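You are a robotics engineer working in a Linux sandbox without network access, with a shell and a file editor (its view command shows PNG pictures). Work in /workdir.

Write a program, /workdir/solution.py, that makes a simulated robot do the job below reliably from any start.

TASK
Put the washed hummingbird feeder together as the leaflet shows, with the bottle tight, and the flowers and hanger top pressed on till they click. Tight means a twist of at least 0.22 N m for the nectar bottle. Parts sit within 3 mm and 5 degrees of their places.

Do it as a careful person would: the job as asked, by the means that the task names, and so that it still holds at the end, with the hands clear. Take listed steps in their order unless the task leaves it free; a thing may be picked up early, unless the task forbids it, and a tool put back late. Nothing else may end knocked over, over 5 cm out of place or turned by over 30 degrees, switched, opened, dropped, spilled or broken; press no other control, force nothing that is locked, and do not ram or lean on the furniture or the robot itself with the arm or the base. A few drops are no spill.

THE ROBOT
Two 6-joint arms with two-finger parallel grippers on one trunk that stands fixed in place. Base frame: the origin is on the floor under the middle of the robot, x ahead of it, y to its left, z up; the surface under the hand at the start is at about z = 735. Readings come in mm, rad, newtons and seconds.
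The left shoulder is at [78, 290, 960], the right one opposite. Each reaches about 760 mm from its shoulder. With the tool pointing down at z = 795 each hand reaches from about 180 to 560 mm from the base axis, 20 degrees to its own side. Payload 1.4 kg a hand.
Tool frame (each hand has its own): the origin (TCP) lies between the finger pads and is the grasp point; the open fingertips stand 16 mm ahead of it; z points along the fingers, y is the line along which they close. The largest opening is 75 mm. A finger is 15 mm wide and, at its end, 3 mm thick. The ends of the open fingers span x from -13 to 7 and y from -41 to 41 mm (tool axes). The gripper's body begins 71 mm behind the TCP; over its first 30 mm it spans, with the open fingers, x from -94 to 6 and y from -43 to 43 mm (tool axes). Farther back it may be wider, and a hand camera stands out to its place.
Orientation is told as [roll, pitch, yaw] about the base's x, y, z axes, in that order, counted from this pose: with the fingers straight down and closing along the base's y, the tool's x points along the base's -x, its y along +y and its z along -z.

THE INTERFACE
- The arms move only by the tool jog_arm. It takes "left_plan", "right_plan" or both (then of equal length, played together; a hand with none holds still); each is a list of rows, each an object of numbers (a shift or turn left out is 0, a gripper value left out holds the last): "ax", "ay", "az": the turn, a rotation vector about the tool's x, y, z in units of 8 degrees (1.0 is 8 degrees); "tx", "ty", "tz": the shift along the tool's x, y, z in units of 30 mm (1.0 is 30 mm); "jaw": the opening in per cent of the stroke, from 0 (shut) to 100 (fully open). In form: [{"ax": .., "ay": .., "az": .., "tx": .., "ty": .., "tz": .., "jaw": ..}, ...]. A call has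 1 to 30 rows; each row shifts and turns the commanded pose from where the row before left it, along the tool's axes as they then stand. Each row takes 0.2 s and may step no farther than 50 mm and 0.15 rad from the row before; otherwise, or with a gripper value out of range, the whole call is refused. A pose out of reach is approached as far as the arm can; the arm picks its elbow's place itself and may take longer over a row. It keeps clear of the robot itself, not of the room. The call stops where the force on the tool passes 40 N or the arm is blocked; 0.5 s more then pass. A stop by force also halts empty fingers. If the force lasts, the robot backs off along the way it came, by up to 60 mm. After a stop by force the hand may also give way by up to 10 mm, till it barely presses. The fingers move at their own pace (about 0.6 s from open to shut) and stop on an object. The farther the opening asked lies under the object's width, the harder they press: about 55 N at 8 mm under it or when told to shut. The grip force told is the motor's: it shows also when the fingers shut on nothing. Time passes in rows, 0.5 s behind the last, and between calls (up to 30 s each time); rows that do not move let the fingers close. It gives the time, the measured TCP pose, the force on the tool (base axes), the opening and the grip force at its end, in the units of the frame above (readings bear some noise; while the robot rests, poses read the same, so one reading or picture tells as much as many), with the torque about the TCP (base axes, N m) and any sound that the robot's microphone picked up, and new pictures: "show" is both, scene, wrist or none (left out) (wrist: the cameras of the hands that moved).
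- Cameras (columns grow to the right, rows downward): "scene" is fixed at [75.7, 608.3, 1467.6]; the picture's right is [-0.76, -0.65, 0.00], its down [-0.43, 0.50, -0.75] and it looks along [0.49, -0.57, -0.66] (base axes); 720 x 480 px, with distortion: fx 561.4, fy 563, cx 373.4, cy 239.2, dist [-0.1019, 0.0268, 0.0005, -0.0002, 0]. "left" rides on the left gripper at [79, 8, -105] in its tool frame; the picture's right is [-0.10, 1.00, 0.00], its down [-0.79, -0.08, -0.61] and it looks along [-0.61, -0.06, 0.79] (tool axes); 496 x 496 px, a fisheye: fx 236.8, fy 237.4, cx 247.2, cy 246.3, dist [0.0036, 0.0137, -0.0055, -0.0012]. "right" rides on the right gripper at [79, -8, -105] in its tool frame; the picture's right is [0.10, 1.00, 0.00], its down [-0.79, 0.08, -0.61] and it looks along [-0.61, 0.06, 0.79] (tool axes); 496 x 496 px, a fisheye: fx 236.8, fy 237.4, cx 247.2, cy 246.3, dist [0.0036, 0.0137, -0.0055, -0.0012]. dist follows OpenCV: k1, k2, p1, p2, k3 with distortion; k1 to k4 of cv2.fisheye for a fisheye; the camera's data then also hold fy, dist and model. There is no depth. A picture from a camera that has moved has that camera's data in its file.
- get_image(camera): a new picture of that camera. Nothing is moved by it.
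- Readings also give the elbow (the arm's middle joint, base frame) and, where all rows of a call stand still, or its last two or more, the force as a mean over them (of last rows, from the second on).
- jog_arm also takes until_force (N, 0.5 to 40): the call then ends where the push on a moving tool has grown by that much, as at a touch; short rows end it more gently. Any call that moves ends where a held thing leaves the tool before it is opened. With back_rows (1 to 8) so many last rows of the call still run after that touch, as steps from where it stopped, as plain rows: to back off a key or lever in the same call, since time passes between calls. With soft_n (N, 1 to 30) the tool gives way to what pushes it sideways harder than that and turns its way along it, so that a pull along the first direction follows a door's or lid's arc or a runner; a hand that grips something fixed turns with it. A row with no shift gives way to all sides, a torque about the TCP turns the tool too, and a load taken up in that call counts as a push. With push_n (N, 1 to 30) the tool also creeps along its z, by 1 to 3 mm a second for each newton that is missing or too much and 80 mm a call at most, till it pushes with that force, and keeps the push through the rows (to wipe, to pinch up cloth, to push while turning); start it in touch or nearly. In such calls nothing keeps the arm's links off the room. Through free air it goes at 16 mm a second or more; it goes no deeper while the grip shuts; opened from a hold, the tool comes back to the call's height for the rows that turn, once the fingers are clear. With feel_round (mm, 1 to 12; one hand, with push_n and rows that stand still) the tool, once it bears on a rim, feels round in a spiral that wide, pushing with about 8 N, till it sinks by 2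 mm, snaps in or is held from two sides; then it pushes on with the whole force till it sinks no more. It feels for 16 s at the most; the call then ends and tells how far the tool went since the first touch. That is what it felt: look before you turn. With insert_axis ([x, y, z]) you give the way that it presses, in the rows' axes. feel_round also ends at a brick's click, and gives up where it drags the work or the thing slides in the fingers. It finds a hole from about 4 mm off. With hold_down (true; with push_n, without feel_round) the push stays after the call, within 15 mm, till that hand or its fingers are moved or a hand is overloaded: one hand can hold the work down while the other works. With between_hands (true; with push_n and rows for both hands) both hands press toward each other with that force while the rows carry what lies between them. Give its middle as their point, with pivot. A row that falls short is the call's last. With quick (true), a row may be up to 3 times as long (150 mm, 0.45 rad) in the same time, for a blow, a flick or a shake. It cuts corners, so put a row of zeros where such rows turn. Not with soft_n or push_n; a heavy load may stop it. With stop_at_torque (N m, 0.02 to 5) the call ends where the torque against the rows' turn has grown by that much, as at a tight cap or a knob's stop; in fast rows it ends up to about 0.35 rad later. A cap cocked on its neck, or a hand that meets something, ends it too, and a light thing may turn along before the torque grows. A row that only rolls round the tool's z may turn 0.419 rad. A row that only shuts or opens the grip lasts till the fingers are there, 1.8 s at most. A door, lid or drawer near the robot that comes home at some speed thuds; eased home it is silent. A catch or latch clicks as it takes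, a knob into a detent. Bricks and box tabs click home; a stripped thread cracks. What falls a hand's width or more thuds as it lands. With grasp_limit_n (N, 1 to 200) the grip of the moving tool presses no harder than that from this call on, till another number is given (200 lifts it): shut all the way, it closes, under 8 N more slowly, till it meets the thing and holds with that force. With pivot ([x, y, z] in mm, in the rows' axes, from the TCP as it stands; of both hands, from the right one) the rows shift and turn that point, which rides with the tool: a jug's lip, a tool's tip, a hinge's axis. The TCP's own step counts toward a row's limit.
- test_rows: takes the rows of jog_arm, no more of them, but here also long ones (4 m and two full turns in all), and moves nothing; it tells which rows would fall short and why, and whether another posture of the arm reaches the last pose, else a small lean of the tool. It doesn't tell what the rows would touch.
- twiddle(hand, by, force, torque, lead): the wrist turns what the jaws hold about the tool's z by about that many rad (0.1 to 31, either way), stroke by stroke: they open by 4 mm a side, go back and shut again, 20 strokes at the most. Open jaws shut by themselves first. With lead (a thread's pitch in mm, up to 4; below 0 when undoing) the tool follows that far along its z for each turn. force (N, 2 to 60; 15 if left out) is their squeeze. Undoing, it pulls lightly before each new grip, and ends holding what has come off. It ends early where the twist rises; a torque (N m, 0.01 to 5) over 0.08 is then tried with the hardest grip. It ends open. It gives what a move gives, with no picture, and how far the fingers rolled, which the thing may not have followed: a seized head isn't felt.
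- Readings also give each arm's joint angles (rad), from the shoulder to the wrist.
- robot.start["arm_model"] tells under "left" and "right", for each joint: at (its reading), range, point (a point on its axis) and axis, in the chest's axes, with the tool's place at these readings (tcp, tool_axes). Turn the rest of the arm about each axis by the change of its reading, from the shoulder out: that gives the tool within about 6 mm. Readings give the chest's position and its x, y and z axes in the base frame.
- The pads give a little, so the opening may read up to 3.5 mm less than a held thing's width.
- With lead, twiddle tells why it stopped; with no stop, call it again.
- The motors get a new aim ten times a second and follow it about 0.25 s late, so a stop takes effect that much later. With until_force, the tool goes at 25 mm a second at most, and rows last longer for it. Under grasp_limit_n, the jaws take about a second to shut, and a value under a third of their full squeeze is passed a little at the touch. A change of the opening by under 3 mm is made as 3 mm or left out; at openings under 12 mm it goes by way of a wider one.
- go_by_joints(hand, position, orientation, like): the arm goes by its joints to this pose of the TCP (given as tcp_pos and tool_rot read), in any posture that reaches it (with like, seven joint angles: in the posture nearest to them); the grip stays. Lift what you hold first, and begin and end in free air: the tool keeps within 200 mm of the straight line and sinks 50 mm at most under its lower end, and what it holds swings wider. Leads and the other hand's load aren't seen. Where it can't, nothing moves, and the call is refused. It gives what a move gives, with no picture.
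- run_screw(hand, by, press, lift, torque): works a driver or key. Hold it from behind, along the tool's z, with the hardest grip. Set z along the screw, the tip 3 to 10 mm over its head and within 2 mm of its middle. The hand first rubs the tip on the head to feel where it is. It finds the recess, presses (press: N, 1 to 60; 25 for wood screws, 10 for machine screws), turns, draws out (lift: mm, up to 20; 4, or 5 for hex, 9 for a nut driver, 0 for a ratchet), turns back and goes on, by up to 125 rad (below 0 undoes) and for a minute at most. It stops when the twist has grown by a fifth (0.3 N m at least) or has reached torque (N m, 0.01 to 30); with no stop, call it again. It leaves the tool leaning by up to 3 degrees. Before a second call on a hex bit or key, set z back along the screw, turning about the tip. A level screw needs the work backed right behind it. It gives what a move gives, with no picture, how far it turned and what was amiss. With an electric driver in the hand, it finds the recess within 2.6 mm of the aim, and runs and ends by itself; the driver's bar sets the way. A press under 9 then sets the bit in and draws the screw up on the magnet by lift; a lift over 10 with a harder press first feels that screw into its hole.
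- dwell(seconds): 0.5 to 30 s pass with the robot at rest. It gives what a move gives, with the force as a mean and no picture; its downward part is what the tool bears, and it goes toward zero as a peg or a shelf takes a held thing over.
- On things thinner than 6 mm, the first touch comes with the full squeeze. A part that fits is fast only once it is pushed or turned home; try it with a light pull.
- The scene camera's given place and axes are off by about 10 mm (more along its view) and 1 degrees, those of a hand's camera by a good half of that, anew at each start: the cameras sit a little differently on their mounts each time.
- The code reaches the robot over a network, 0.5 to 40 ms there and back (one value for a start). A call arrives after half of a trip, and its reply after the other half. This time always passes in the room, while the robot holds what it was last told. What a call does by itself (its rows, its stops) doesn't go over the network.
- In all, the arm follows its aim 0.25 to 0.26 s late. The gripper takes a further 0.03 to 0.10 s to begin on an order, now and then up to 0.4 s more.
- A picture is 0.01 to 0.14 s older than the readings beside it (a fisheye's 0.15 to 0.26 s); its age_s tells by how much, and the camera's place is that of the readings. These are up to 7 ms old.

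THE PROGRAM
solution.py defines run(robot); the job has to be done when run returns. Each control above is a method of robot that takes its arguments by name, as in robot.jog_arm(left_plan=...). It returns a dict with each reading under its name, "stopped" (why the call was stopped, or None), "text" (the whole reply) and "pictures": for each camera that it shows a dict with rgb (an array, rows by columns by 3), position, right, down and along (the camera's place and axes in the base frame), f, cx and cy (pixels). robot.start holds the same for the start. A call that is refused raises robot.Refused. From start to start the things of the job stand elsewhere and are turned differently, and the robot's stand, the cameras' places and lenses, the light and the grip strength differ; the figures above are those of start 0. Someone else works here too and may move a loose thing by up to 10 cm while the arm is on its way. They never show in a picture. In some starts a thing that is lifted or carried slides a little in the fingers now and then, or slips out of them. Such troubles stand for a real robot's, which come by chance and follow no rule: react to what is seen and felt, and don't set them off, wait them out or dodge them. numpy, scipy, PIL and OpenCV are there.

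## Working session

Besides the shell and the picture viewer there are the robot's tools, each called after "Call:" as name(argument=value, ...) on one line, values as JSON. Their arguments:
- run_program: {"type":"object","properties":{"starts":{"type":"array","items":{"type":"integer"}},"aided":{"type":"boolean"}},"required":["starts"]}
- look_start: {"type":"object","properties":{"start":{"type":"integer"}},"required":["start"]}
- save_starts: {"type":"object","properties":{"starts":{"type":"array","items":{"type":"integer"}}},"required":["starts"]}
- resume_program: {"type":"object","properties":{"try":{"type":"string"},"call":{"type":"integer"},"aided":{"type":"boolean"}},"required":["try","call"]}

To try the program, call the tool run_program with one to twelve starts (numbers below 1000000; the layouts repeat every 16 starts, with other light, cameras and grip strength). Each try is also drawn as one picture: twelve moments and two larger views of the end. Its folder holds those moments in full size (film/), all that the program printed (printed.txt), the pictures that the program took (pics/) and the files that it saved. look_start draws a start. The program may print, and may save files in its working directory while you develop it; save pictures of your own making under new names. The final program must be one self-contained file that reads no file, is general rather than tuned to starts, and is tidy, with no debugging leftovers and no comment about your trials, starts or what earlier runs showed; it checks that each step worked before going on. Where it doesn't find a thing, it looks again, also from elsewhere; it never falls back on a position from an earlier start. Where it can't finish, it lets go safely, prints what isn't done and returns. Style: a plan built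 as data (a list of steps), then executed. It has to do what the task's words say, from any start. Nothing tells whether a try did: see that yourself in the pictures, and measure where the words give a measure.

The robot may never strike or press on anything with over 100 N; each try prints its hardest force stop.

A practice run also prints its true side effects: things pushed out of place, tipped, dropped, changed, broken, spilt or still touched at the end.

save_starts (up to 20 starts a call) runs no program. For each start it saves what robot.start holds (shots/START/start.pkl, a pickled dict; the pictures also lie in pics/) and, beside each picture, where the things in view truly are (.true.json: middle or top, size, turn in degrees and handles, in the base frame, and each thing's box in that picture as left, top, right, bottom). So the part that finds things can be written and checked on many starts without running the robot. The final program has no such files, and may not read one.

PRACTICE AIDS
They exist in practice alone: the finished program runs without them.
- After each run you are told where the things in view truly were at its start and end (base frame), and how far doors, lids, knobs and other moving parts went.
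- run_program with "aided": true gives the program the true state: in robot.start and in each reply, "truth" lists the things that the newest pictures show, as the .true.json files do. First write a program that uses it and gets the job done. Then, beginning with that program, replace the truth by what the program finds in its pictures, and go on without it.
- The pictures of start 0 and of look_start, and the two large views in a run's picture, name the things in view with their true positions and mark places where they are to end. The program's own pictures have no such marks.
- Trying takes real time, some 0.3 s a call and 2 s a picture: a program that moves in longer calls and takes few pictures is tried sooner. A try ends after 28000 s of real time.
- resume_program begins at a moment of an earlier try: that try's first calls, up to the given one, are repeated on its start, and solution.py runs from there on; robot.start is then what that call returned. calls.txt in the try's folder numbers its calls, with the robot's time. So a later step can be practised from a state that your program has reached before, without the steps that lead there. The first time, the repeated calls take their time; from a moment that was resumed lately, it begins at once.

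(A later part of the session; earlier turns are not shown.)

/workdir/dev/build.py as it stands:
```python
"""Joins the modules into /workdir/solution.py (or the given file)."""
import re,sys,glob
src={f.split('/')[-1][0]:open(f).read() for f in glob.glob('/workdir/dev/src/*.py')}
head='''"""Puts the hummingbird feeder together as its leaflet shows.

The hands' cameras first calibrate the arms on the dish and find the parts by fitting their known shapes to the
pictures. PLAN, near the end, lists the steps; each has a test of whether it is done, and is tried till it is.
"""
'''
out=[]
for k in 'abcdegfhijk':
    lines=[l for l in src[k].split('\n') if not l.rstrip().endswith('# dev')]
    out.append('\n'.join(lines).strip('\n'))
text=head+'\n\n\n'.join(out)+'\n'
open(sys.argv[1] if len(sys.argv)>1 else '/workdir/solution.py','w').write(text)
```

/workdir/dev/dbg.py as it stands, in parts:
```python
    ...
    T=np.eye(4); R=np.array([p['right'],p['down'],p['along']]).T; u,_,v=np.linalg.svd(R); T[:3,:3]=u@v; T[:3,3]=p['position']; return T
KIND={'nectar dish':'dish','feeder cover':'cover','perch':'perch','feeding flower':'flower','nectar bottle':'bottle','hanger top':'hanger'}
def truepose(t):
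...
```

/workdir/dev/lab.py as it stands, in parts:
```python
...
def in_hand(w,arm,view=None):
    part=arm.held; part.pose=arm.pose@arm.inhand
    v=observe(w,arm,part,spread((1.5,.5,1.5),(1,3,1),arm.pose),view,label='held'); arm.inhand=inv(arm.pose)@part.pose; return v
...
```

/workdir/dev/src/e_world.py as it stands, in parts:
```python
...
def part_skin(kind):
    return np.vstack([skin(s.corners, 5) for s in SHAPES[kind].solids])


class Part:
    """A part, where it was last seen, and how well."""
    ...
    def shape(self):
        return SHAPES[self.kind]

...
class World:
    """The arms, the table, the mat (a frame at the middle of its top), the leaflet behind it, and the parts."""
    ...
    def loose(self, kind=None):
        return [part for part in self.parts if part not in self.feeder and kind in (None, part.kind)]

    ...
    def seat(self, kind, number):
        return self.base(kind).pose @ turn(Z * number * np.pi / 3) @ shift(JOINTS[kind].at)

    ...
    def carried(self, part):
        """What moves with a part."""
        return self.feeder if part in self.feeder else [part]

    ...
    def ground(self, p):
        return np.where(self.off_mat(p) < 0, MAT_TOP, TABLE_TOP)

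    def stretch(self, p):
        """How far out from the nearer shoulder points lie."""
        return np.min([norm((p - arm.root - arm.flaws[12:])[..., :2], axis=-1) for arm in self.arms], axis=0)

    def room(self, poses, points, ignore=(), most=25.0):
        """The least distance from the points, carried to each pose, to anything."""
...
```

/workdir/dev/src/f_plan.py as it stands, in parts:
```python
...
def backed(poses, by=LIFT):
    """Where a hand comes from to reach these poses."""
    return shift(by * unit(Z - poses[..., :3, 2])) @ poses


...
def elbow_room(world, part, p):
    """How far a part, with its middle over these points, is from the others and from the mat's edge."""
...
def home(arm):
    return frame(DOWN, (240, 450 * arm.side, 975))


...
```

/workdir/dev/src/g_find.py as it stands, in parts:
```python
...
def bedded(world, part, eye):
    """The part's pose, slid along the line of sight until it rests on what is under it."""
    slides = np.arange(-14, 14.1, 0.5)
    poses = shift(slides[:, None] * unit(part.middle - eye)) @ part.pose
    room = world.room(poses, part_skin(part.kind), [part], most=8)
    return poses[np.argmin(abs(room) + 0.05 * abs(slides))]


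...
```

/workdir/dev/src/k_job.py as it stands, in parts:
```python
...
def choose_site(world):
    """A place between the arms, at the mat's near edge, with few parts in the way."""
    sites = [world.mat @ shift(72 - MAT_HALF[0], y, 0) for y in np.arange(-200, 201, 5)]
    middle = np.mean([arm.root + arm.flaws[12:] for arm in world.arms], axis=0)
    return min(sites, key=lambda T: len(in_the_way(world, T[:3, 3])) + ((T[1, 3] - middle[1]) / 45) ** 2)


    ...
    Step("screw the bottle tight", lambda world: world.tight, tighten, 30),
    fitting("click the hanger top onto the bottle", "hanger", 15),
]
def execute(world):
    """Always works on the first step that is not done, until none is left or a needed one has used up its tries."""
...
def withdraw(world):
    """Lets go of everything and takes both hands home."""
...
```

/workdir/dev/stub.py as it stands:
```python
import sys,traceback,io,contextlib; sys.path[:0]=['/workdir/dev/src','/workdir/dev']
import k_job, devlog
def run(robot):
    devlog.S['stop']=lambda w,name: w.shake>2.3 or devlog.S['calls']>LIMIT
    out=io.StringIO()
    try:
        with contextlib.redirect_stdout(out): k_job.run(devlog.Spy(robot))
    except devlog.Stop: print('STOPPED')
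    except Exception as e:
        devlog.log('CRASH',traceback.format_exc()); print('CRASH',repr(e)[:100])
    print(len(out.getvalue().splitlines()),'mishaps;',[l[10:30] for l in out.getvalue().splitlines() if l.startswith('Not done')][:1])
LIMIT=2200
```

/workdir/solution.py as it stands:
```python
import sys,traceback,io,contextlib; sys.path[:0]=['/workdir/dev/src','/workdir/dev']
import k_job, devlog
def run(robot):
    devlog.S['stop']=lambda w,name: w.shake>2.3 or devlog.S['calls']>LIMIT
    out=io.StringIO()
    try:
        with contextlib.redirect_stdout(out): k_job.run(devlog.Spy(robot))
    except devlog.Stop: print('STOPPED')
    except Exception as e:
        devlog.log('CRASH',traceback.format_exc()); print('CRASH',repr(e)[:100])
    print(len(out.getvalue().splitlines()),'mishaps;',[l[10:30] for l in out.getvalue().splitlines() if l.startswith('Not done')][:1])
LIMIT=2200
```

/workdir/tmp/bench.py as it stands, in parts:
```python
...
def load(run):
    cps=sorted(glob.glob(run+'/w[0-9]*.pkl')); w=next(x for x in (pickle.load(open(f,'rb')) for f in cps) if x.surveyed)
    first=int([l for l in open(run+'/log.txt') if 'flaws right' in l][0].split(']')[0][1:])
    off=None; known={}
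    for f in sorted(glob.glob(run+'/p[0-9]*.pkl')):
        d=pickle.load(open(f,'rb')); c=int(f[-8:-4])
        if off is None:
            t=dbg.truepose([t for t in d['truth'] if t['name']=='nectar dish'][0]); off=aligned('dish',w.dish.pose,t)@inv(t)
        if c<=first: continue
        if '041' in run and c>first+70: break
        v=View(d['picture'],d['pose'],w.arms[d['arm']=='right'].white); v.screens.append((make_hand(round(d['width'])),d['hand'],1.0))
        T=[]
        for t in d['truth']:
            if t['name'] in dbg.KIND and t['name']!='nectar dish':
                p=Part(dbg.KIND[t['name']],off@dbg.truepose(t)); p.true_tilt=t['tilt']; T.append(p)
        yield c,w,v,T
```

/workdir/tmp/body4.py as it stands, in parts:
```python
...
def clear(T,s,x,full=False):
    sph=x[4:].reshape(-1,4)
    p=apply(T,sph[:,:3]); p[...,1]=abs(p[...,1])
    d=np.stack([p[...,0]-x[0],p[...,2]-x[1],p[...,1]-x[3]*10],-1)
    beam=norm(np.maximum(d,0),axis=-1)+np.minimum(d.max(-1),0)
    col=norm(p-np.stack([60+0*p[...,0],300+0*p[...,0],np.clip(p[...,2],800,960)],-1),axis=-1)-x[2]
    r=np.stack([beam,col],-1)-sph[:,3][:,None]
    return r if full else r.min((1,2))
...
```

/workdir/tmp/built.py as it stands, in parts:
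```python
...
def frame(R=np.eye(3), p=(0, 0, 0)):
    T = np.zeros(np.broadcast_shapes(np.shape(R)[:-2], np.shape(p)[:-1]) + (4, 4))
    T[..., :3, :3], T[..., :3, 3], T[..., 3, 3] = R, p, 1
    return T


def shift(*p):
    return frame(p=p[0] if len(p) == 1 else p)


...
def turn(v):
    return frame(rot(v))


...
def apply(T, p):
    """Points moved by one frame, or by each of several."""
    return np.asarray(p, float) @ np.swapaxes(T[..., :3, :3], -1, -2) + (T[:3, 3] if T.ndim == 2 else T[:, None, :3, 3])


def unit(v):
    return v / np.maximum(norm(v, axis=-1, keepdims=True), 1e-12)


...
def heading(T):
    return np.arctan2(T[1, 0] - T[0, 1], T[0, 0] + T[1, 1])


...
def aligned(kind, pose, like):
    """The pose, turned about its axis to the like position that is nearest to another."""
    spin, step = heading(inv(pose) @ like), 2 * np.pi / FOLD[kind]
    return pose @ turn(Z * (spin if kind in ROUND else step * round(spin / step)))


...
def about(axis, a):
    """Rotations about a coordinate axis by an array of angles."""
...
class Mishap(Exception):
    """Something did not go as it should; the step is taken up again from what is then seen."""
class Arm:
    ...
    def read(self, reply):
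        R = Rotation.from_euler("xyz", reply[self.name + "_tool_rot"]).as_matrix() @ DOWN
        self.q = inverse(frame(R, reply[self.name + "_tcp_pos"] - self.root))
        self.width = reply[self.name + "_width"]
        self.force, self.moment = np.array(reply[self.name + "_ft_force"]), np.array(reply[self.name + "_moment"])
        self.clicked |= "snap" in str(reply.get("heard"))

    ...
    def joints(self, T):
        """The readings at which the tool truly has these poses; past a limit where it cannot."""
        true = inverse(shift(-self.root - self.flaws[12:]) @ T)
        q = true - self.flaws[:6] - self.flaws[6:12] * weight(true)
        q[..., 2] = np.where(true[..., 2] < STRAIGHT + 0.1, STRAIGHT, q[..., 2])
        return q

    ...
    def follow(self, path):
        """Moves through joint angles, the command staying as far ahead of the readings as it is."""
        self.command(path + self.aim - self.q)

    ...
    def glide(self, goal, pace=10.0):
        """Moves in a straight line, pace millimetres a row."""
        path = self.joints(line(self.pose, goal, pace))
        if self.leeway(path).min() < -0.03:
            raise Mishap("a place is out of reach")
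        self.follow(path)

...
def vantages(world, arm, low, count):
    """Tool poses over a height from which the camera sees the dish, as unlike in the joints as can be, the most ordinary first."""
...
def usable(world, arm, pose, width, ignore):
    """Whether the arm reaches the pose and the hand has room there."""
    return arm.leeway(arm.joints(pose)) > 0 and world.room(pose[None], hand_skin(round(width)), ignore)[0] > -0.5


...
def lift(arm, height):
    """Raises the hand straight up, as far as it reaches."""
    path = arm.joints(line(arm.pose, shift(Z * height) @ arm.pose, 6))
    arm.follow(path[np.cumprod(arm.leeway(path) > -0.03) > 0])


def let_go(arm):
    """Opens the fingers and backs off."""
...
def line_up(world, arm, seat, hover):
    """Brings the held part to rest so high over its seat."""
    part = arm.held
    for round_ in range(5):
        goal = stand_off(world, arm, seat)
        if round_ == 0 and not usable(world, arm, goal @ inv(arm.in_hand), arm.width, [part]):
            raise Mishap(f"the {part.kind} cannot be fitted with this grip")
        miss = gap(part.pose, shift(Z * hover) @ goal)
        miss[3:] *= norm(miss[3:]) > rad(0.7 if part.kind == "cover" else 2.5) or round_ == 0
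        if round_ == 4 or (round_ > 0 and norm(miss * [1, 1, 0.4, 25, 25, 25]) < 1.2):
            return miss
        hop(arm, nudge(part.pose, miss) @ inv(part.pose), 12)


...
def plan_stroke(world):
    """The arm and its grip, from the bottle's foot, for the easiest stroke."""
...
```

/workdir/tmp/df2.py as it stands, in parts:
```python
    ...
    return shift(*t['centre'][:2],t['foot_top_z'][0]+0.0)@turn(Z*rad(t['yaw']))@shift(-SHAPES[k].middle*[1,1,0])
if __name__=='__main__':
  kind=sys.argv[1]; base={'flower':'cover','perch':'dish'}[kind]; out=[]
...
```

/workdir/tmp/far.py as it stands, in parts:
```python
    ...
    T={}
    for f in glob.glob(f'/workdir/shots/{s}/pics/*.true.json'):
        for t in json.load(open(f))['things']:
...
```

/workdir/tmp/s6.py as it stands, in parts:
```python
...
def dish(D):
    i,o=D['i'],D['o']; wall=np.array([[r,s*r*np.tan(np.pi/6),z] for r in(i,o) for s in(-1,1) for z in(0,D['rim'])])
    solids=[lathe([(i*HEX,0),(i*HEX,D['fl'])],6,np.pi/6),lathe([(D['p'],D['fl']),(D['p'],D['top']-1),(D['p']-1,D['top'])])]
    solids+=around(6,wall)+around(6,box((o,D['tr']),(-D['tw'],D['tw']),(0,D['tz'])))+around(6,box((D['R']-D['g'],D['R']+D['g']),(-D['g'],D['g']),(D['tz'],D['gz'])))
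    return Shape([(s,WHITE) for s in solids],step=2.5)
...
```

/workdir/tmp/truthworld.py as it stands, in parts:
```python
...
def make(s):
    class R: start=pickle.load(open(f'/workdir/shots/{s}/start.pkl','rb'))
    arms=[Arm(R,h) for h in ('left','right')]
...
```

```bash
cd /workdir; cat > tmp/mc.py <<'E'
"""Offline Monte Carlo of the planner: perfect perception and control, random disturbances. usage: mc.py FILE first last"""
import sys,os,types,io,contextlib,traceback,time,pickle,json,glob
os.environ['OMP_NUM_THREADS']=os.environ['OPENBLAS_NUM_THREADS']='1'
import numpy as np
M=types.ModuleType('sol'); sys.modules['sol']=M; exec(compile(open(sys.argv[1]).read(),sys.argv[1],'exec'),M.__dict__)
from sol import *
KIND={'nectar dish':'dish','feeder cover':'cover','perch':'perch','feeding flower':'flower','nectar bottle':'bottle','hanger top':'hanger'}
def truepose(t): return shift(t['centre'])@turn(Z*rad(t['yaw']))@turn((-Y if 'bottle' in t['name'] else X)*rad(t['tilt']))@shift(-SHAPES[KIND[t['name']]].middle)
def truth(s):
    T={}
    for f in glob.glob(f'/workdir/shots/{s}/pics/*.true.json'):
        d=json.load(open(f))
        for t in (d if isinstance(d,list) else d.get('things',d)): T[tuple(t['centre'])]=t
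    return list(T.values())
out=[]; G={}
def make(seed):
    s=seed%16; rng=G['rng']=np.random.default_rng(seed)
    class R:
        start=pickle.load(open(f'/workdir/shots/{s}/start.pkl','rb')); Refused=KeyError
    arms=[Arm(R,h) for h in ('left','right')]
    T=truth(s); w=World(arms); w.floor=TABLE_TOP; w.dish.pose=truepose([t for t in T if t['name']=='nectar dish'][0])
    def bad(y):
        w.mat=shift(570,y,747); n=0
        for t in T:
            if t['name'] in('perch','feeding flower') and t['tilt'] in(0,180): n+=(w.ground(np.array(t['centre']))==747)!=(t['centre'][2]>750)
        return n+abs(y-w.dish.pose[1,3])/500
    w.mat=shift(570,min((-60,-10,40,90,140),key=bad),747)
    for t in T:
        if t['name'] in KIND and t['name']!='nectar dish': w.parts.append(Part(KIND[t['name']],truepose(t)))
    for p in w.loose():
        if p.kind in('hanger','perch','cover') and 0<p.tilt<80:
            m=p.middle; l=apply(inv(w.mat),m)[:2]; k=np.argmax(abs(l)-MAT_HALF); d=np.eye(3)[k]*np.sign(l[k])
            Rr=rot(np.cross(Z,d)*rad(p.tilt))@about(2,heading(p.pose)); p.pose=frame(Rr,m-Rr@p.shape.middle); p.pose=bedded(w,p,m+Z*100)
        p.seen=p.pose
    common=rng.normal(size=3)*(10,12,2)
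    for a in arms:
        a.flaws=USUAL_FLAWS+np.r_[rng.normal(size=6)*rad([1,.7,.7,2.5,2,2]),np.zeros(6),common+rng.normal(size=3)*(6,6,3)]
        a.rounds=[0]; a.adrift=False; a.q=a.aim=a.joints(home(a))
    w.surveyed=True; w.site=choose_site(w); G['w']=w; G['moved']=set(rng.integers(0,24,2)); G['n']=0
    return w
def command(self,aims):
    if len(aims): self.q=self.aim=np.clip(aims[-1],LOWEST-0.03,HIGHEST+0.03)
def jaws(self,width): self.width=min(width,WIDEST)
def pinch(self,width): self.width=width-1; return True
Arm.command,Arm.jaws,Arm.pinch,Arm.look=command,jaws,pinch,lambda self:None
nop=lambda *a,**k:None
def shove(w,part):
    rng=G['rng']
    for _ in range(200):
        a=rng.uniform(0,6.3); T=shift(rng.uniform(40,100)*np.array([np.cos(a),np.sin(a),0]))@part.pose
        c=apply(T,part.shape.corners)
        if len(set(w.ground(c)))==1 and w.ground(c)[0]==w.ground(part.middle) and w.room(T[None],part_skin(part.kind)+(0,0,0),w.carried(part))[0]>-2.5 and elbow_room(w,part,apply(T,part.shape.middle)[None])[0]>5 and c[:,0].min()>270 and w.stretch(apply(T,part.shape.middle))<720:
            w.put(part,T); part.seen=part.pose; out.append('~'); return
def see_(w,arm,part):
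    part.seen=part.pose
    if G.pop('taking',0):
        G['n']+=1
        if G['n'] in G['moved'] and (part not in w.feeder or len(w.feeder)==1): shove(w,part)
take0,set0=take,set_down
def take_(w,leg,part):
    out.append(f"{part.kind[0]}{part.tilt:.0f}{leg.arm.name[0].upper()}{leg.cost:.0f}{'*' if leg.goal is not None else ''}"); G['taking']=1
    take0(w,leg,part)
    if G['rng'].random()<0.15: leg.arm.in_hand=leg.arm.in_hand@turn(Y*rad(G['rng'].normal()*2))
def set_(w,arm,pose):
    p=arm.held; set0(w,arm,pose); rng=G['rng']
    if p not in w.feeder:
        pose=p.pose; tilt=p.tilt; rest=abs(min(DROPS[p.kind],key=lambda d:abs(abs(d[1])-tilt))[2]); m=p.middle
        R=rot(unit(np.cross(Z,pose[:3,2])+1e-9)*rad(rest-tilt))@pose[:3,:3]
        R=about(2,rad(rng.normal()*(15 if rest==65 else 3)))@R
        m=m+rng.normal(size=3)*(1,1,0)*(5 if rest else 2)
        T=frame(R,m-R@p.shape.middle); T[2,3]+=w.ground(m)-apply(T,p.shape.corners)[:,2].min(); p.pose=p.seen=T
    else:
        T=shift(rng.normal(size=3)*(1.5,1.5,0))@p.pose; T=frame(about(2,heading(T)),(T[0,3],T[1,3],MAT_TOP+(p.pose[2,3]-w.dish.pose[2,3]))); w.put(p,T)
def fit_(w,arm,seat,pose):
    part=arm.held
    go(w,arm,shift(Z*(JOINTS[seat[0]].ledge+18))@pose@inv(arm.in_hand)); part.pose=arm.pose@arm.in_hand
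    goal=aligned(part.kind,w.seat(*seat),part.pose)
    if not usable(w,arm,goal@inv(arm.in_hand),arm.width,[part]): raise Mishap(f"the {part.kind} cannot be fitted with this grip")
    if G['rng'].random()<0.04: raise Mishap('(chance)')
    arm.glide(goal@inv(arm.in_hand)); part.pose=shift(Z*THREAD*(part.kind=='bottle'))@goal; w.mounted[seat]=part; let_go(arm)
    w.put(w.dish,shift(G['rng'].normal(size=3)*(3,3,0))@w.dish.pose@turn(Z*rad(G['rng'].normal()*3)))
def drag_(w,arm,part,pose,way):
    out.append('D'+part.kind[0]); arm.jaws(0); go(w,arm,shift(25*Z)@pose); arm.glide(pose)
    k=len(way)-1 if G['rng'].random()<0.6 else G['rng'].integers(len(way))
    arm.follow(arm.joints(shift(way[k:k+1])@pose)); w.put(part,shift(way[k])@part.pose); part.pose=part.seen=bedded(w,part,part.middle+100*Z); lift(arm,30)
    if norm(way[k])<8: raise Mishap('(did not come along)')
def tighten_(w):
    b=w.mounted['bottle',0]; arm,grip=plan_stroke(w); arm.jaws(WIDEST); go(w,arm,backed(shift(b.pose[:3,3])@grip,45)); arm.glide(shift(b.pose[:3,3])@grip,6)
    w.put(w.dish,shift(G['rng'].normal(size=3)*(4,4,0))@w.dish.pose@turn(Z*G['rng'].uniform(-1,0))); b.pose=w.seat('bottle',0); w.tight=True; let_go(arm)
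def calibrate_(w,arm):
    arm.jaws(WIDEST); n=0
    for pose in vantages(w,arm,max(w.floor,MAT_TOP)+40,8):
        with suppress(Mishap): go(w,arm,pose); n+=1
    if n<5: raise Mishap('few vantages')
    arm.rounds.append(0)
M.see,M.take,M.set_down,M.fit_on,M.drag,M.calibrate=see_,take_,set_,fit_,drag_,calibrate_
M.see_closely=M.see_held=M.take_stock=M.see_feeder=M.seek=nop
M.print=lambda *a: out.append('!'+' '.join(a).split(': ',1)[-1].replace('the ','').replace(' ','_')[:34])
M.PLAN[:]=[st._replace(act=tighten_) if 'screw' in st.name else st for st in PLAN]
if __name__=='__main__':
  for seed in range(int(sys.argv[2]),int(sys.argv[3])):
    out.clear(); t0=time.process_time()
    try:
        w=make(seed); execute(w); withdraw(w)
        res='ok' if all(st.done(w) for st in PLAN if st.needed) and all(map(is_home,w.arms)) else 'FAIL'
    except Exception as e: res='CRASH '+traceback.format_exc()[-400:]
    print(seed,seed%16,res,len(out),round(time.process_time()-t0),'s:',' '.join(out),flush=True)
E
python3 dev/build.py tmp/b1.py; (timeout 400 python3 tmp/mc.py tmp/b1.py 0 3 > tmp/o1.txt 2>&1 &); timeout 400 python3 tmp/mc.py tmp/b1.py 3 6; sleep 20; cat tmp/o1.txt
```

```text
3 3 ok 31 58 s: p0L1 ~ !perch_lies_otherwise_than_it_seeme p0L1 b89R1 d0R1* p0L2* p0L1* d0R0* p0L1* p0L2* d0L0* p0L1* d0R0* p0L1* c0L1* f0R0* f0R0* !(chance) f0R0* f0R0* f0R1* f0R1* f180R7 f65R4 f0L0* ~ !flower_lies_otherwise_than_it_seem f0L1* b90R2* h15R5*
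4 4 ok 25 32 s: p20L0 f0R0 d0L1* p0R1* p0L2* d0R1* p0L1* p0L9* d0L1* p0L1* p0L2* c0L3* f0R0* f0R0* f0R1* f0R1* f0R1* Db Df Df f0R5 f0L1* Db b90L5* h0R2*
5 5 ok 29 30 s: p0R0 d0L1* p0L1* p0L2* d0L0* f0R0 ~ !flower_lies_otherwise_than_it_seem p0L2* p0L1* d0L0* p0L2* d0L0* p0L1* c0L1* f0R1* f0R1* f0R1* f0R1* f0R2* f0R3* Db b90R6 b90L2* ~ !bottle_lies_otherwise_than_it_seem b90L2* h18R7 h0L2*
0 0 ok 30 47 s: d0R1* p0L5 ~ !perch_lies_otherwise_than_it_seeme p0R1* p0L1* d0L0* p0L1* p0L2* d0L1* p20L5 p0R1* d0L1* Dp Dp p0L9 p0L1* c0L3* !(chance) c0L1* f0R0* f0R1* f0R0* f0R1* f0R1* f0R1* b0R1* h0R2* !(chance) h0R2*
1 1 ok 24 33 s: d0L1* ~ !dish_lies_otherwise_than_it_seemed d0L1* p0L1* p0L5 p0R1* d0R0* p0L2* p0L1* d0R0* p0L2* d0R0* p0L2* c0L3* f0R0* f0R0* f0R0* f0R1* f0R1* f180R7 f65L2* b0R1* h0R1*
2 2 ok 27 29 s: f0R0 d0L1* p0L1* p0L2* d0R1* p22L1* p0L2* d0L1* p0L1* p20L4 p0R1* c0L1* ~ !cover_lies_otherwise_than_it_seeme c0L1* ~ !cover_lies_otherwise_than_it_seeme c0L1* f0R0* f7R1* f0R0* f0R1* f0R1* f0R1* Db b90R4* h24R3*
```

```bash
cd /workdir; nohup nice -n 19 python3 tmp/mc.py tmp/b1.py 6 200 > tmp/mc1.txt 2>&1 &
cp /workdir/dev/stub.py /workdir/solution.py
```

```text
(no output)
```

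Call:
run_program(starts=[83,84,85,86,87,88,89,90,91,92,93,95], aided=true)

```text
start 83: the program ran to its end; ended at 1625 s after 818 calls; force stops 0; side effects: none; picture: runs/056_start83/film.png
truly, at the start (base frame, mm): nectar dish middle [600.0, -60.0, 773.0], turned -90.0 degrees; feeder cover middle [640.0, 185.0, 758.0], turned -90.0 degrees; perch middle [514.0, 255.0, 754.0], turned -141.0 degrees; perch middle [573.0, 328.0, 742.0], turned 71.0 degrees; perch middle [529.0, 63.0, 754.0], turned 179.0 degrees; perch middle [432.0, 242.0, 754.0], turned -107.0 degrees; perch middle [451.0, 139.0, 754.0], turned -107.0 degrees; perch middle [444.0, 69.0, 754.0], turned -120.0 degrees; feeding flower middle [505.0, -210.0, 755.0], turned -53.0 degrees; feeding flower middle [500.0, -326.0, 755.0], turned 136.0 degrees; feeding flower middle [388.0, -330.0, 743.0], turned -174.0 degrees; feeding flower middle [551.0, -327.0, 755.0], turned -9.0 degrees; feeding flower middle [505.0, -471.0, 743.0], turned 78.0 degrees; feeding flower middle [575.0, -417.0, 755.0], turned -85.0 degrees; nectar bottle middle [585.0, -198.0, 774.0], turned -97.0 degrees; hanger top middle [672.0, -443.0, 763.0], turned 167.0 degrees
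truly, at the end (base frame, mm): nectar dish middle [232.0, -253.0, 809.0], turned -48.0 degrees; feeder cover middle [242.0, -254.0, 805.0], turned -92.0 degrees; perch middle [215.0, -342.0, 830.0], turned -95.0 degrees; perch middle [247.0, -285.0, 895.0], turned -60.0 degrees; perch middle [220.0, -162.0, 795.0], turned 92.0 degrees; perch middle [282.0, -304.0, 742.0], turned -12.0 degrees; perch middle [249.0, -192.0, 877.0], turned 67.0 degrees; perch middle [277.0, -209.0, 742.0], turned 27.0 degrees; feeding flower middle [266.0, -272.0, 842.0], turned -115.0 degrees; feeding flower middle [267.0, -226.0, 833.0], turned -90.0 degrees; feeding flower middle [230.0, -285.0, 770.0], turned -10.0 degrees; feeding flower middle [247.0, -301.0, 811.0], turned -153.0 degrees; feeding flower middle [232.0, -239.0, 761.0], turned -147.0 degrees; feeding flower middle [250.0, -209.0, 793.0], turned -162.0 degrees; nectar bottle middle [316.0, -262.0, 777.0], turned 96.0 degrees; hanger top middle [672.0, -443.0, 763.0], turned 167.0 degrees
STOPPED
8 mishaps; []

start 84: the program ran to its end; ended at 2336 s after 1389 calls; force stops 0; side effects: none; picture: runs/056_start84/film.png
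truly, at the start (base frame, mm): nectar dish middle [634.0, 47.0, 773.0], turned 4.0 degrees; feeder cover middle [640.0, 413.0, 758.0], turned -167.0 degrees; perch middle [519.0, 411.0, 754.0], turned 76.0 degrees; perch middle [452.0, 331.0, 754.0], turned 80.0 degrees; perch middle [546.0, 219.0, 754.0], turned 157.0 degrees; perch middle [459.0, 420.0, 754.0], turned 162.0 degrees; perch middle [386.0, 327.0, 742.0], turned 118.0 degrees; perch middle [397.0, -34.0, 749.0], turned 87.0 degrees; feeding flower middle [481.0, -33.0, 755.0], turned 2.0 degrees; feeding flower middle [365.0, -245.0, 743.0], turned -152.0 degrees; feeding flower middle [573.0, -298.0, 743.0], turned -95.0 degrees; feeding flower middle [752.0, -182.0, 743.0], turned 145.0 degrees; feeding flower middle [423.0, -295.0, 743.0], turned 68.0 degrees; feeding flower middle [520.0, -291.0, 743.0], turned 153.0 degrees; nectar bottle middle [700.0, -109.0, 774.0], turned -83.0 degrees; hanger top middle [606.0, -127.0, 769.0], turned -35.0 degrees
truly, at the end (base frame, mm): nectar dish middle [469.0, -10.0, 773.0], turned 19.0 degrees; feeder cover middle [469.0, -10.0, 777.0], turned 139.0 degrees; perch middle [539.0, -69.0, 758.0], turned -40.0 degrees; perch middle [486.0, 81.0, 758.0], turned 79.0 degrees; perch middle [452.0, -100.0, 758.0], turned -101.0 degrees; perch middle [399.0, 50.0, 758.0], turned 139.0 degrees; perch middle [556.0, 21.0, 758.0], turned 19.0 degrees; perch middle [382.0, -40.0, 758.0], turned -162.0 degrees; feeding flower middle [425.0, -25.0, 784.0], turned -12.0 degrees; feeding flower middle [434.0, 21.0, 784.0], turned -51.0 degrees; feeding flower middle [478.0, 37.0, 784.0], turned -111.0 degrees; feeding flower middle [514.0, 6.0, 784.0], turned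 -67.0 degrees; feeding flower middle [505.0, -40.0, 784.0], turned -17.0 degrees; feeding flower middle [461.0, -56.0, 784.0], turned 172.0 degrees; nectar bottle middle [469.0, -10.0, 855.0], turned -178.0 degrees; hanger top middle [469.0, -10.0, 932.0], turned -32.0 degrees
4 mishaps; []

start 85: the program ran to its end; ended at 2131 s after 1208 calls; force stops 0; side effects: none; picture: runs/056_start85/film.png
truly, at the start (base frame, mm): nectar dish middle [600.0, 40.0, 773.0], turned -90.0 degrees; feeder cover middle [640.0, 285.0, 758.0], turned -90.0 degrees; perch middle [518.0, 355.0, 754.0], turned 180.0 degrees; perch middle [368.0, 299.0, 742.0], turned 10.0 degrees; perch middle [518.0, 205.0, 754.0], turned -180.0 degrees; perch middle [454.0, 379.0, 754.0], turned -59.0 degrees; perch middle [433.0, 259.0, 754.0], turned -174.0 degrees; perch middle [374.0, 3.0, 742.0], turned 46.0 degrees; feeding flower middle [538.0, -100.0, 755.0], turned -100.0 degrees; feeding flower middle [484.0, -209.0, 755.0], turned -56.0 degrees; feeding flower middle [548.0, -254.0, 755.0], turned 139.0 degrees; feeding flower middle [409.0, -170.0, 755.0], turned -56.0 degrees; feeding flower middle [373.0, -239.0, 743.0], turned -148.0 degrees; feeding flower middle [612.0, -348.0, 743.0], turned -150.0 degrees; nectar bottle middle [701.0, -148.0, 774.0], turned -139.0 degrees; hanger top middle [678.0, -337.0, 764.0], turned -65.0 degrees
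truly, at the end (base frame, mm): nectar dish middle [474.0, -9.0, 773.0], turned 16.0 degrees; feeder cover middle [474.0, -9.0, 777.0], turned -164.0 degrees; perch middle [408.0, 55.0, 758.0], turned 136.0 degrees; perch middle [496.0, 81.0, 758.0], turned 76.0 degrees; perch middle [541.0, -73.0, 758.0], turned -44.0 degrees; perch middle [386.0, -35.0, 758.0], turned -164.0 degrees; perch middle [563.0, 17.0, 758.0], turned 16.0 degrees; perch middle [452.0, -98.0, 758.0], turned -103.0 degrees; feeding flower middle [486.0, 37.0, 784.0], turned -99.0 degrees; feeding flower middle [463.0, -55.0, 784.0], turned -135.0 degrees; feeding flower middle [440.0, 24.0, 784.0], turned 139.0 degrees; feeding flower middle [429.0, -22.0, 784.0], turned -90.0 degrees; feeding flower middle [508.0, -42.0, 784.0], turned -167.0 degrees; feeding flower middle [519.0, 4.0, 784.0], turned -147.0 degrees; nectar bottle middle [474.0, -9.0, 855.0], turned 113.0 degrees; hanger top middle [474.0, -9.0, 932.0], turned -5.0 degrees
4 mishaps; []

start 86: the program ran to its end; ended at 2141 s after 1243 calls; force stops 0; side effects: none; picture: runs/056_start86/film.png
truly, at the start (base frame, mm): nectar dish middle [608.0, 10.0, 773.0], turned 3.0 degrees; feeder cover middle [640.0, 285.0, 758.0], turned -90.0 degrees; perch middle [514.0, 350.0, 754.0], turned -99.0 degrees; perch middle [649.0, 395.0, 754.0], turned 113.0 degrees; perch middle [512.0, 206.0, 754.0], turned -7.0 degrees; perch middle [446.0, 355.0, 754.0], turned -180.0 degrees; perch middle [375.0, 318.0, 742.0], turned 61.0 degrees; perch middle [362.0, 37.0, 742.0], turned 151.0 degrees; feeding flower middle [538.0, -130.0, 755.0], turned -99.0 degrees; feeding flower middle [373.0, -187.0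, 743.0], turned -49.0 degrees; feeding flower middle [502.0, -290.0, 755.0], turned -91.0 degrees; feeding flower middle [479.0, -194.0, 755.0], turned -154.0 degrees; feeding flower middle [349.0, -261.0, 743.0], turned -69.0 degrees; feeding flower middle [416.0, -353.0, 743.0], turned 93.0 degrees; nectar bottle middle [680.0, -142.0, 774.0], turned 144.0 degrees; hanger top middle [687.0, -265.0, 769.0], turned 26.0 degrees
truly, at the end (base frame, mm): nectar dish middle [470.0, -3.0, 773.0], turned -175.0 degrees; feeder cover middle [470.0, -4.0, 777.0], turned -175.0 degrees; perch middle [431.0, -87.0, 758.0], turned -114.0 degrees; perch middle [378.0, -13.0, 758.0], turned -173.0 degrees; perch middle [507.0, 80.0, 758.0], turned 66.0 degrees; perch middle [416.0, 72.0, 758.0], turned 127.0 degrees; perch middle [523.0, -78.0, 758.0], turned -54.0 degrees; perch middle [561.0, 6.0, 758.0], turned 6.0 degrees; feeding flower middle [423.0, -8.0, 784.0], turned -106.0 degrees; feeding flower middle [489.0, 39.0, 784.0], turned -31.0 degrees; feeding flower middle [442.0, 35.0, 784.0], turned 27.0 degrees; feeding flower middle [450.0, -46.0, 784.0], turned 105.0 degrees; feeding flower middle [516.0, 1.0, 784.0], turned 114.0 degrees; feeding flower middle [497.0, -42.0, 784.0], turned 88.0 degrees; nectar bottle middle [470.0, -3.0, 855.0], turned 82.0 degrees; hanger top middle [470.0, -3.0, 932.0], turned 56.0 degrees
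4 mishaps; []

start 87: the program ran to its end; ended at 2197 s after 1267 calls; force stops 0; side effects: none; picture: runs/056_start87/film.png
truly, at the start (base frame, mm): nectar dish middle [600.0, -10.0, 773.0], turned -90.0 degrees; feeder cover middle [681.0, 318.0, 757.0], turned 12.0 degrees; perch middle [448.0, 255.0, 754.0], turned 88.0 degrees; perch middle [357.0, 326.0, 742.0], turned 165.0 degrees; perch middle [518.0, 155.0, 754.0], turned 180.0 degrees; perch middle [449.0, 315.0, 754.0], turned -93.0 degrees; perch middle [547.0, 368.0, 749.0], turned 135.0 degrees; perch middle [388.0, 130.0, 749.0], turned -178.0 degrees; feeding flower middle [461.0, -107.0, 755.0], turned 5.0 degrees; feeding flower middle [388.0, -349.0, 743.0], turned -102.0 degrees; feeding flower middle [350.0, -264.0, 743.0], turned -101.0 degrees; feeding flower middle [779.0, -284.0, 743.0], turned -138.0 degrees; feeding flower middle [544.0, -380.0, 746.0], turned 94.0 degrees; feeding flower middle [696.0, -396.0, 743.0], turned 127.0 degrees; nectar bottle middle [596.0, -190.0, 774.0], turned 90.0 degrees; hanger top middle [612.0, -308.0, 769.0], turned -162.0 degrees
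truly, at the end (base frame, mm): nectar dish middle [498.0, -11.0, 773.0], turned -50.0 degrees; feeder cover middle [498.0, -11.0, 777.0], turned -49.0 degrees; perch middle [529.0, 75.0, 758.0], turned 70.0 degrees; perch middle [558.0, -82.0, 758.0], turned -49.0 degrees; perch middle [467.0, -98.0, 758.0], turned -112.0 degrees; perch middle [589.0, 5.0, 758.0], turned 10.0 degrees; perch middle [438.0, 59.0, 758.0], turned 131.0 degrees; perch middle [407.0, -28.0, 758.0], turned -170.0 degrees; feeding flower middle [452.0, -20.0, 784.0], turned -36.0 degrees; feeding flower middle [468.0, 24.0, 784.0], turned -1.0 degrees; feeding flower middle [483.0, -56.0, 784.0], turned -176.0 degrees; feeding flower middle [544.0, -3.0, 784.0], turned 21.0 degrees; feeding flower middle [514.0, 33.0, 784.0], turned -44.0 degrees; feeding flower middle [529.0, -47.0, 784.0], turned 83.0 degrees; nectar bottle middle [498.0, -11.0, 855.0], turned 174.0 degrees; hanger top middle [498.0, -11.0, 932.0], turned -156.0 degrees
0 mishaps; []

start 88: the program ran to its end; ended at 1950 s after 1105 calls; force stops 0; side effects: none; picture: runs/056_start88/film.png
truly, at the start (base frame, mm): nectar dish middle [600.0, 40.0, 773.0], turned -90.0 degrees; feeder cover middle [640.0, 285.0, 758.0], turned -90.0 degrees; perch middle [518.0, 355.0, 754.0], turned 180.0 degrees; perch middle [387.0, 274.0, 749.0], turned -86.0 degrees; perch middle [508.0, 175.0, 754.0], turned -150.0 degrees; perch middle [444.0, 357.0, 754.0], turned -120.0 degrees; perch middle [429.0, 428.0, 742.0], turned -44.0 degrees; perch middle [393.0, 80.0, 751.0], turned 131.0 degrees; feeding flower middle [501.0, -116.0, 755.0], turned -172.0 degrees; feeding flower middle [448.0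, -209.0, 755.0], turned -83.0 degrees; feeding flower middle [580.0, -192.0, 755.0], turned -96.0 degrees; feeding flower middle [721.0, -229.0, 755.0], turned -84.0 degrees; feeding flower middle [489.0, -349.0, 743.0], turned 173.0 degrees; feeding flower middle [406.0, -313.0, 755.0], turned 143.0 degrees; nectar bottle middle [658.0, -95.0, 774.0], turned -64.0 degrees; hanger top middle [596.0, -329.0, 767.0], turned -146.0 degrees
truly, at the end (base frame, mm): nectar dish middle [474.0, -5.0, 773.0], turned 5.0 degrees; feeder cover middle [474.0, -5.0, 777.0], turned -175.0 degrees; perch middle [421.0, 70.0, 758.0], turned 125.0 degrees; perch middle [566.0, 4.0, 758.0], turned 5.0 degrees; perch middle [435.0, -89.0, 758.0], turned -114.0 degrees; perch middle [513.0, 78.0, 758.0], turned 65.0 degrees; perch middle [382.0, -14.0, 758.0], turned -176.0 degrees; perch middle [527.0, -81.0, 758.0], turned -55.0 degrees; feeding flower middle [494.0, 38.0, 784.0], turned -64.0 degrees; feeding flower middle [455.0, -48.0, 784.0], turned -170.0 degrees; feeding flower middle [427.0, -9.0, 784.0], turned -124.0 degrees; feeding flower middle [521.0, -1.0, 784.0], turned 5.0 degrees; feeding flower middle [501.0, -43.0, 784.0], turned 163.0 degrees; feeding flower middle [447.0, 33.0, 784.0], turned -88.0 degrees; nectar bottle middle [474.0, -5.0, 855.0], turned -162.0 degrees; hanger top middle [474.0, -5.0, 932.0], turned -57.0 degrees
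1 mishaps; []

start 89: the program ran to its end; ended at 2233 s after 1263 calls; force stops 0; side effects: none; picture: runs/056_start89/film.png
truly, at the start (base frame, mm): nectar dish middle [600.0, -10.0, 773.0], turned -90.0 degrees; feeder cover middle [640.0, 235.0, 758.0], turned -90.0 degrees; perch middle [518.0, 305.0, 754.0], turned 180.0 degrees; perch middle [349.0, 221.0, 742.0], turned -91.0 degrees; perch middle [491.0, 176.0, 754.0], turned 83.0 degrees; perch middle [446.0, 305.0, 754.0], turned 180.0 degrees; perch middle [537.0, 396.0, 742.0], turned 52.0 degrees; perch middle [387.0, -127.0, 747.0], turned 90.0 degrees; feeding flower middle [522.0, -137.0, 755.0], turned 24.0 degrees; feeding flower middle [578.0, -415.0, 743.0], turned -112.0 degrees; feeding flower middle [419.0, -405.0, 743.0], turned 132.0 degrees; feeding flower middle [489.0, -413.0, 743.0], turned -126.0 degrees; feeding flower middle [407.0, -294.0, 755.0], turned 70.0 degrees; feeding flower middle [713.0, -233.0, 755.0], turned 162.0 degrees; nectar bottle middle [619.0, -212.0, 774.0], turned -46.0 degrees; hanger top middle [697.0, -334.0, 769.0], turned 112.0 degrees
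truly, at the end (base frame, mm): nectar dish middle [467.0, 0.0, 773.0], turned -42.0 degrees; feeder cover middle [467.0, -1.0, 777.0], turned -162.0 degrees; perch middle [535.0, -62.0, 758.0], turned -43.0 degrees; perch middle [486.0, 90.0, 758.0], turned 78.0 degrees; perch middle [448.0, -90.0, 758.0], turned -101.0 degrees; perch middle [554.0, 28.0, 758.0], turned 16.0 degrees; perch middle [398.0, 61.0, 758.0], turned 138.0 degrees; perch middle [379.0, -29.0, 758.0], turned -160.0 degrees; feeding flower middle [457.0, -47.0, 784.0], turned 4.0 degrees; feeding flower middle [477.0, 45.0, 784.0], turned -40.0 degrees; feeding flower middle [422.0, -15.0, 784.0], turned -103.0 degrees; feeding flower middle [502.0, -32.0, 784.0], turned -116.0 degrees; feeding flower middle [432.0, 31.0, 784.0], turned 5.0 degrees; feeding flower middle [511.0, 14.0, 784.0], turned -9.0 degrees; nectar bottle middle [467.0, 0.0, 855.0], turned 120.0 degrees; hanger top middle [467.0, 0.0, 932.0], turned 178.0 degrees
5 mishaps; []

start 90: the program ran to its end; ended at 2759 s after 1520 calls; force stops 0; side effects: none; picture: runs/056_start90/film.png
truly, at the start (base frame, mm): nectar dish middle [600.0, 140.0, 773.0], turned -90.0 degrees; feeder cover middle [655.0, 474.0, 758.0], turned 111.0 degrees; perch middle [518.0, 455.0, 754.0], turned 180.0 degrees; perch middle [357.0, 488.0, 742.0], turned -20.0 degrees; perch middle [487.0, 265.0, 754.0], turned -166.0 degrees; perch middle [446.0, 455.0, 754.0], turned 180.0 degrees; perch middle [378.0, 375.0, 747.0], turned -51.0 degrees; perch middle [388.0, 303.0, 749.0], turned 160.0 degrees; feeding flower middle [462.0, 2.0, 755.0], turned -98.0 degrees; feeding flower middle [368.0, -74.0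, 743.0], turned 45.0 degrees; feeding flower middle [519.0, -89.0, 755.0], turned -174.0 degrees; feeding flower middle [505.0, -257.0, 743.0], turned -162.0 degrees; feeding flower middle [389.0, -269.0, 743.0], turned 65.0 degrees; feeding flower middle [369.0, -143.0, 743.0], turned 109.0 degrees; nectar bottle middle [592.0, -11.0, 774.0], turned -23.0 degrees; hanger top middle [686.0, -212.0, 769.0], turned 172.0 degrees
truly, at the end (base frame, mm): nectar dish middle [483.0, 38.0, 773.0], turned -46.0 degrees; feeder cover middle [483.0, 38.0, 777.0], turned -46.0 degrees; perch middle [573.0, 60.0, 758.0], turned 14.0 degrees; perch middle [419.0, 105.0, 758.0], turned 135.0 degrees; perch middle [393.0, 16.0, 758.0], turned -166.0 degrees; perch middle [547.0, -29.0, 758.0], turned -47.0 degrees; perch middle [509.0, 127.0, 758.0], turned 74.0 degrees; perch middle [457.0, -50.0, 758.0], turned -106.0 degrees; feeding flower middle [496.0, 84.0, 784.0], turned -148.0 degrees; feeding flower middle [437.0, 27.0, 784.0], turned -104.0 degrees; feeding flower middle [451.0, 72.0, 784.0], turned -155.0 degrees; feeding flower middle [515.0, 4.0, 784.0], turned -167.0 degrees; feeding flower middle [529.0, 50.0, 784.0], turned -159.0 degrees; feeding flower middle [470.0, -7.0, 784.0], turned -129.0 degrees; nectar bottle middle [483.0, 38.0, 855.0], turned 159.0 degrees; hanger top middle [483.0, 38.0, 932.0], turned -56.0 degrees
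7 mishaps; []

start 91: the program ran to its end; ended at 2123 s after 1228 calls; force stops 1, the hardest at 40 N; side effects: none; picture: runs/056_start91/film.png
truly, at the start (base frame, mm): nectar dish middle [624.0, -41.0, 773.0], turned -173.0 degrees; feeder cover middle [640.0, 235.0, 758.0], turned -90.0 degrees; perch middle [518.0, 305.0, 754.0], turned 180.0 degrees; perch middle [564.0, 368.0, 748.0], turned -141.0 degrees; perch middle [590.0, 124.0, 754.0], turned -96.0 degrees; perch middle [446.0, 305.0, 754.0], turned 180.0 degrees; perch middle [383.0, 303.0, 748.0], turned -26.0 degrees; perch middle [401.0, -139.0, 754.0], turned 29.0 degrees; feeding flower middle [569.0, -169.0, 755.0], turned -88.0 degrees; feeding flower middle [546.0, -418.0, 743.0], turned -151.0 degrees; feeding flower middle [389.0, -238.0, 743.0], turned 123.0 degrees; feeding flower middle [451.0, 99.0, 755.0], turned -5.0 degrees; feeding flower middle [517.0, -226.0, 755.0], turned -143.0 degrees; feeding flower middle [358.0, -305.0, 743.0], turned -78.0 degrees; nectar bottle middle [587.0, -316.0, 774.0], turned 166.0 degrees; hanger top middle [684.0, -295.0, 769.0], turned -139.0 degrees
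truly, at the end (base frame, mm): nectar dish middle [475.0, -5.0, 773.0], turned 132.0 degrees; feeder cover middle [475.0, -5.0, 777.0], turned -168.0 degrees; perch middle [537.0, -74.0, 758.0], turned -48.0 degrees; perch middle [385.0, -24.0, 758.0], turned -168.0 degrees; perch middle [414.0, 64.0, 758.0], turned 132.0 degrees; perch middle [446.0, -92.0, 758.0], turned -108.0 degrees; perch middle [566.0, 14.0, 758.0], turned 12.0 degrees; perch middle [504.0, 83.0, 758.0], turned 72.0 degrees; feeding flower middle [429.0, -14.0, 784.0], turned 150.0 degrees; feeding flower middle [521.0, 5.0, 784.0], turned -124.0 degrees; feeding flower middle [461.0, -49.0, 784.0], turned 50.0 degrees; feeding flower middle [490.0, 40.0, 784.0], turned 87.0 degrees; feeding flower middle [444.0, 30.0, 784.0], turned -46.0 degrees; feeding flower middle [507.0, -40.0, 784.0], turned -87.0 degrees; nectar bottle middle [475.0, -5.0, 855.0], turned 138.0 degrees; hanger top middle [475.0, -5.0, 932.0], turned -97.0 degrees
3 mishaps; []

start 92: the program ran to its end; ended at 1948 s after 1123 calls; force stops 0; side effects: none; picture: runs/056_start92/film.png
truly, at the start (base frame, mm): nectar dish middle [597.0, 52.0, 773.0], turned -170.0 degrees; feeder cover middle [640.0, 335.0, 758.0], turned -90.0 degrees; perch middle [491.0, 377.0, 754.0], turned -176.0 degrees; perch middle [528.0, 474.0, 742.0], turned 148.0 degrees; perch middle [536.0, 222.0, 754.0], turned 157.0 degrees; perch middle [421.0, 425.0, 754.0], turned -1.0 degrees; perch middle [486.0, 321.0, 754.0], turned -168.0 degrees; perch middle [386.0, 213.0, 749.0], turned -26.0 degrees; feeding flower middle [565.0, -81.0, 755.0], turned 19.0 degrees; feeding flower middle [433.0,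 -286.0, 743.0], turned -44.0 degrees; feeding flower middle [546.0, -282.0, 744.0], turned -162.0 degrees; feeding flower middle [465.0, -177.0, 755.0], turned 174.0 degrees; feeding flower middle [464.0, -225.0, 755.0], turned 180.0 degrees; feeding flower middle [370.0, -193.0, 743.0], turned 88.0 degrees; nectar bottle middle [685.0, -91.0, 774.0], turned 28.0 degrees; hanger top middle [692.0, -188.0, 769.0], turned -42.0 degrees
truly, at the end (base frame, mm): nectar dish middle [474.0, 12.0, 773.0], turned -109.0 degrees; feeder cover middle [474.0, 12.0, 777.0], turned -169.0 degrees; perch middle [503.0, 99.0, 758.0], turned 72.0 degrees; perch middle [413.0, 81.0, 758.0], turned 131.0 degrees; perch middle [384.0, -7.0, 758.0], turned -168.0 degrees; perch middle [535.0, -57.0, 758.0], turned -48.0 degrees; perch middle [564.0, 30.0, 758.0], turned 12.0 degrees; perch middle [445.0, -75.0, 758.0], turned -107.0 degrees; feeding flower middle [520.0, 21.0, 784.0], turned 30.0 degrees; feeding flower middle [505.0, -23.0, 784.0], turned -134.0 degrees; feeding flower middle [489.0, 57.0, 784.0], turned 170.0 degrees; feeding flower middle [459.0, -32.0, 784.0], turned 72.0 degrees; feeding flower middle [428.0, 3.0, 784.0], turned -154.0 degrees; feeding flower middle [443.0, 47.0, 784.0], turned -152.0 degrees; nectar bottle middle [474.0, 12.0, 855.0], turned 115.0 degrees; hanger top middle [474.0, 12.0, 932.0], turned -18.0 degrees
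0 mishaps; []

start 93: the program ran to its end; ended at 2395 s after 1396 calls; force stops 0; side effects: none; picture: runs/056_start93/film.png
truly, at the start (base frame, mm): nectar dish middle [646.0, 109.0, 773.0], turned -89.0 degrees; feeder cover middle [639.0, 397.0, 758.0], turned -168.0 degrees; perch middle [518.0, 405.0, 754.0], turned -180.0 degrees; perch middle [518.0, 330.0, 754.0], turned 180.0 degrees; perch middle [575.0, 259.0, 754.0], turned 132.0 degrees; perch middle [455.0, 425.0, 754.0], turned 58.0 degrees; perch middle [358.0, 428.0, 742.0], turned -38.0 degrees; perch middle [395.0, 163.0, 751.0], turned 105.0 degrees; feeding flower middle [510.0, -119.0, 755.0], turned -83.0 degrees; feeding flower middle [780.0, -211.0, 743.0], turned -36.0 degrees; feeding flower middle [452.0, -74.0, 755.0], turned -79.0 degrees; feeding flower middle [376.0, -163.0, 743.0], turned -97.0 degrees; feeding flower middle [455.0, -318.0, 743.0], turned 129.0 degrees; feeding flower middle [573.0, -300.0, 743.0], turned 52.0 degrees; nectar bottle middle [601.0, -52.0, 774.0], turned -158.0 degrees; hanger top middle [591.0, -223.0, 769.0], turned 75.0 degrees
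truly, at the end (base frame, mm): nectar dish middle [471.0, 13.0, 773.0], turned -172.0 degrees; feeder cover middle [471.0, 13.0, 777.0], turned 128.0 degrees; perch middle [528.0, -59.0, 758.0], turned -51.0 degrees; perch middle [437.0, -73.0, 758.0], turned -112.0 degrees; perch middle [413.0, 85.0, 758.0], turned 129.0 degrees; perch middle [562.0, 26.0, 758.0], turned 8.0 degrees; perch middle [379.0, -1.0, 758.0], turned -172.0 degrees; perch middle [505.0, 98.0, 758.0], turned 68.0 degrees; feeding flower middle [424.0, 7.0, 784.0], turned -84.0 degrees; feeding flower middle [517.0, 20.0, 784.0], turned 65.0 degrees; feeding flower middle [442.0, 50.0, 784.0], turned 26.0 degrees; feeding flower middle [453.0, -30.0, 784.0], turned -21.0 degrees; feeding flower middle [488.0, 57.0, 784.0], turned 97.0 degrees; feeding flower middle [500.0, -24.0, 784.0], turned 34.0 degrees; nectar bottle middle [471.0, 13.0, 855.0], turned -105.0 degrees; hanger top middle [471.0, 13.0, 932.0], turned 90.0 degrees
3 mishaps; []

start 95: the program ran to its end; ended at 2344 s after 1342 calls; force stops 0; side effects: none; picture: runs/056_start95/film.png
truly, at the start (base frame, mm): nectar dish middle [600.0, 40.0, 773.0], turned -90.0 degrees; feeder cover middle [640.0, 285.0, 758.0], turned -90.0 degrees; perch middle [495.0, 293.0, 754.0], turned 48.0 degrees; perch middle [369.0, 295.0, 742.0], turned -52.0 degrees; perch middle [521.0, 204.0, 754.0], turned 33.0 degrees; perch middle [446.0, 355.0, 754.0], turned -180.0 degrees; perch middle [509.0, 419.0, 749.0], turned 80.0 degrees; perch middle [446.0, 155.0, 754.0], turned 110.0 degrees; feeding flower middle [518.0, -144.0, 755.0], turned -39.0 degrees; feeding flower middle [400.0, -333.0,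 743.0], turned -170.0 degrees; feeding flower middle [457.0, -96.0, 755.0], turned -11.0 degrees; feeding flower middle [358.0, -282.0, 743.0], turned 127.0 degrees; feeding flower middle [567.0, -374.0, 743.0], turned 10.0 degrees; feeding flower middle [750.0, -239.0, 743.0], turned 105.0 degrees; nectar bottle middle [609.0, -152.0, 774.0], turned 35.0 degrees; hanger top middle [662.0, -289.0, 769.0], turned 70.0 degrees
truly, at the end (base frame, mm): nectar dish middle [462.0, -23.0, 773.0], turned 5.0 degrees; feeder cover middle [462.0, -22.0, 777.0], turned -175.0 degrees; perch middle [501.0, 61.0, 758.0], turned 65.0 degrees; perch middle [554.0, -14.0, 758.0], turned 5.0 degrees; perch middle [516.0, -98.0, 758.0], turned -54.0 degrees; perch middle [408.0, 52.0, 758.0], turned 128.0 degrees; perch middle [370.0, -31.0, 758.0], turned -175.0 degrees; perch middle [424.0, -106.0, 758.0], turned -115.0 degrees; feeding flower middle [415.0, -27.0, 784.0], turned -4.0 degrees; feeding flower middle [489.0, -61.0, 784.0], turned 137.0 degrees; feeding flower middle [442.0, -65.0, 784.0], turned -130.0 degrees; feeding flower middle [435.0, 16.0, 784.0], turned 105.0 degrees; feeding flower middle [482.0, 20.0, 784.0], turned -141.0 degrees; feeding flower middle [509.0, -18.0, 784.0], turned -6.0 degrees; nectar bottle middle [462.0, -23.0, 855.0], turned 107.0 degrees; hanger top middle [462.0, -23.0, 932.0], turned 35.0 degrees
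2 mishaps; []
```

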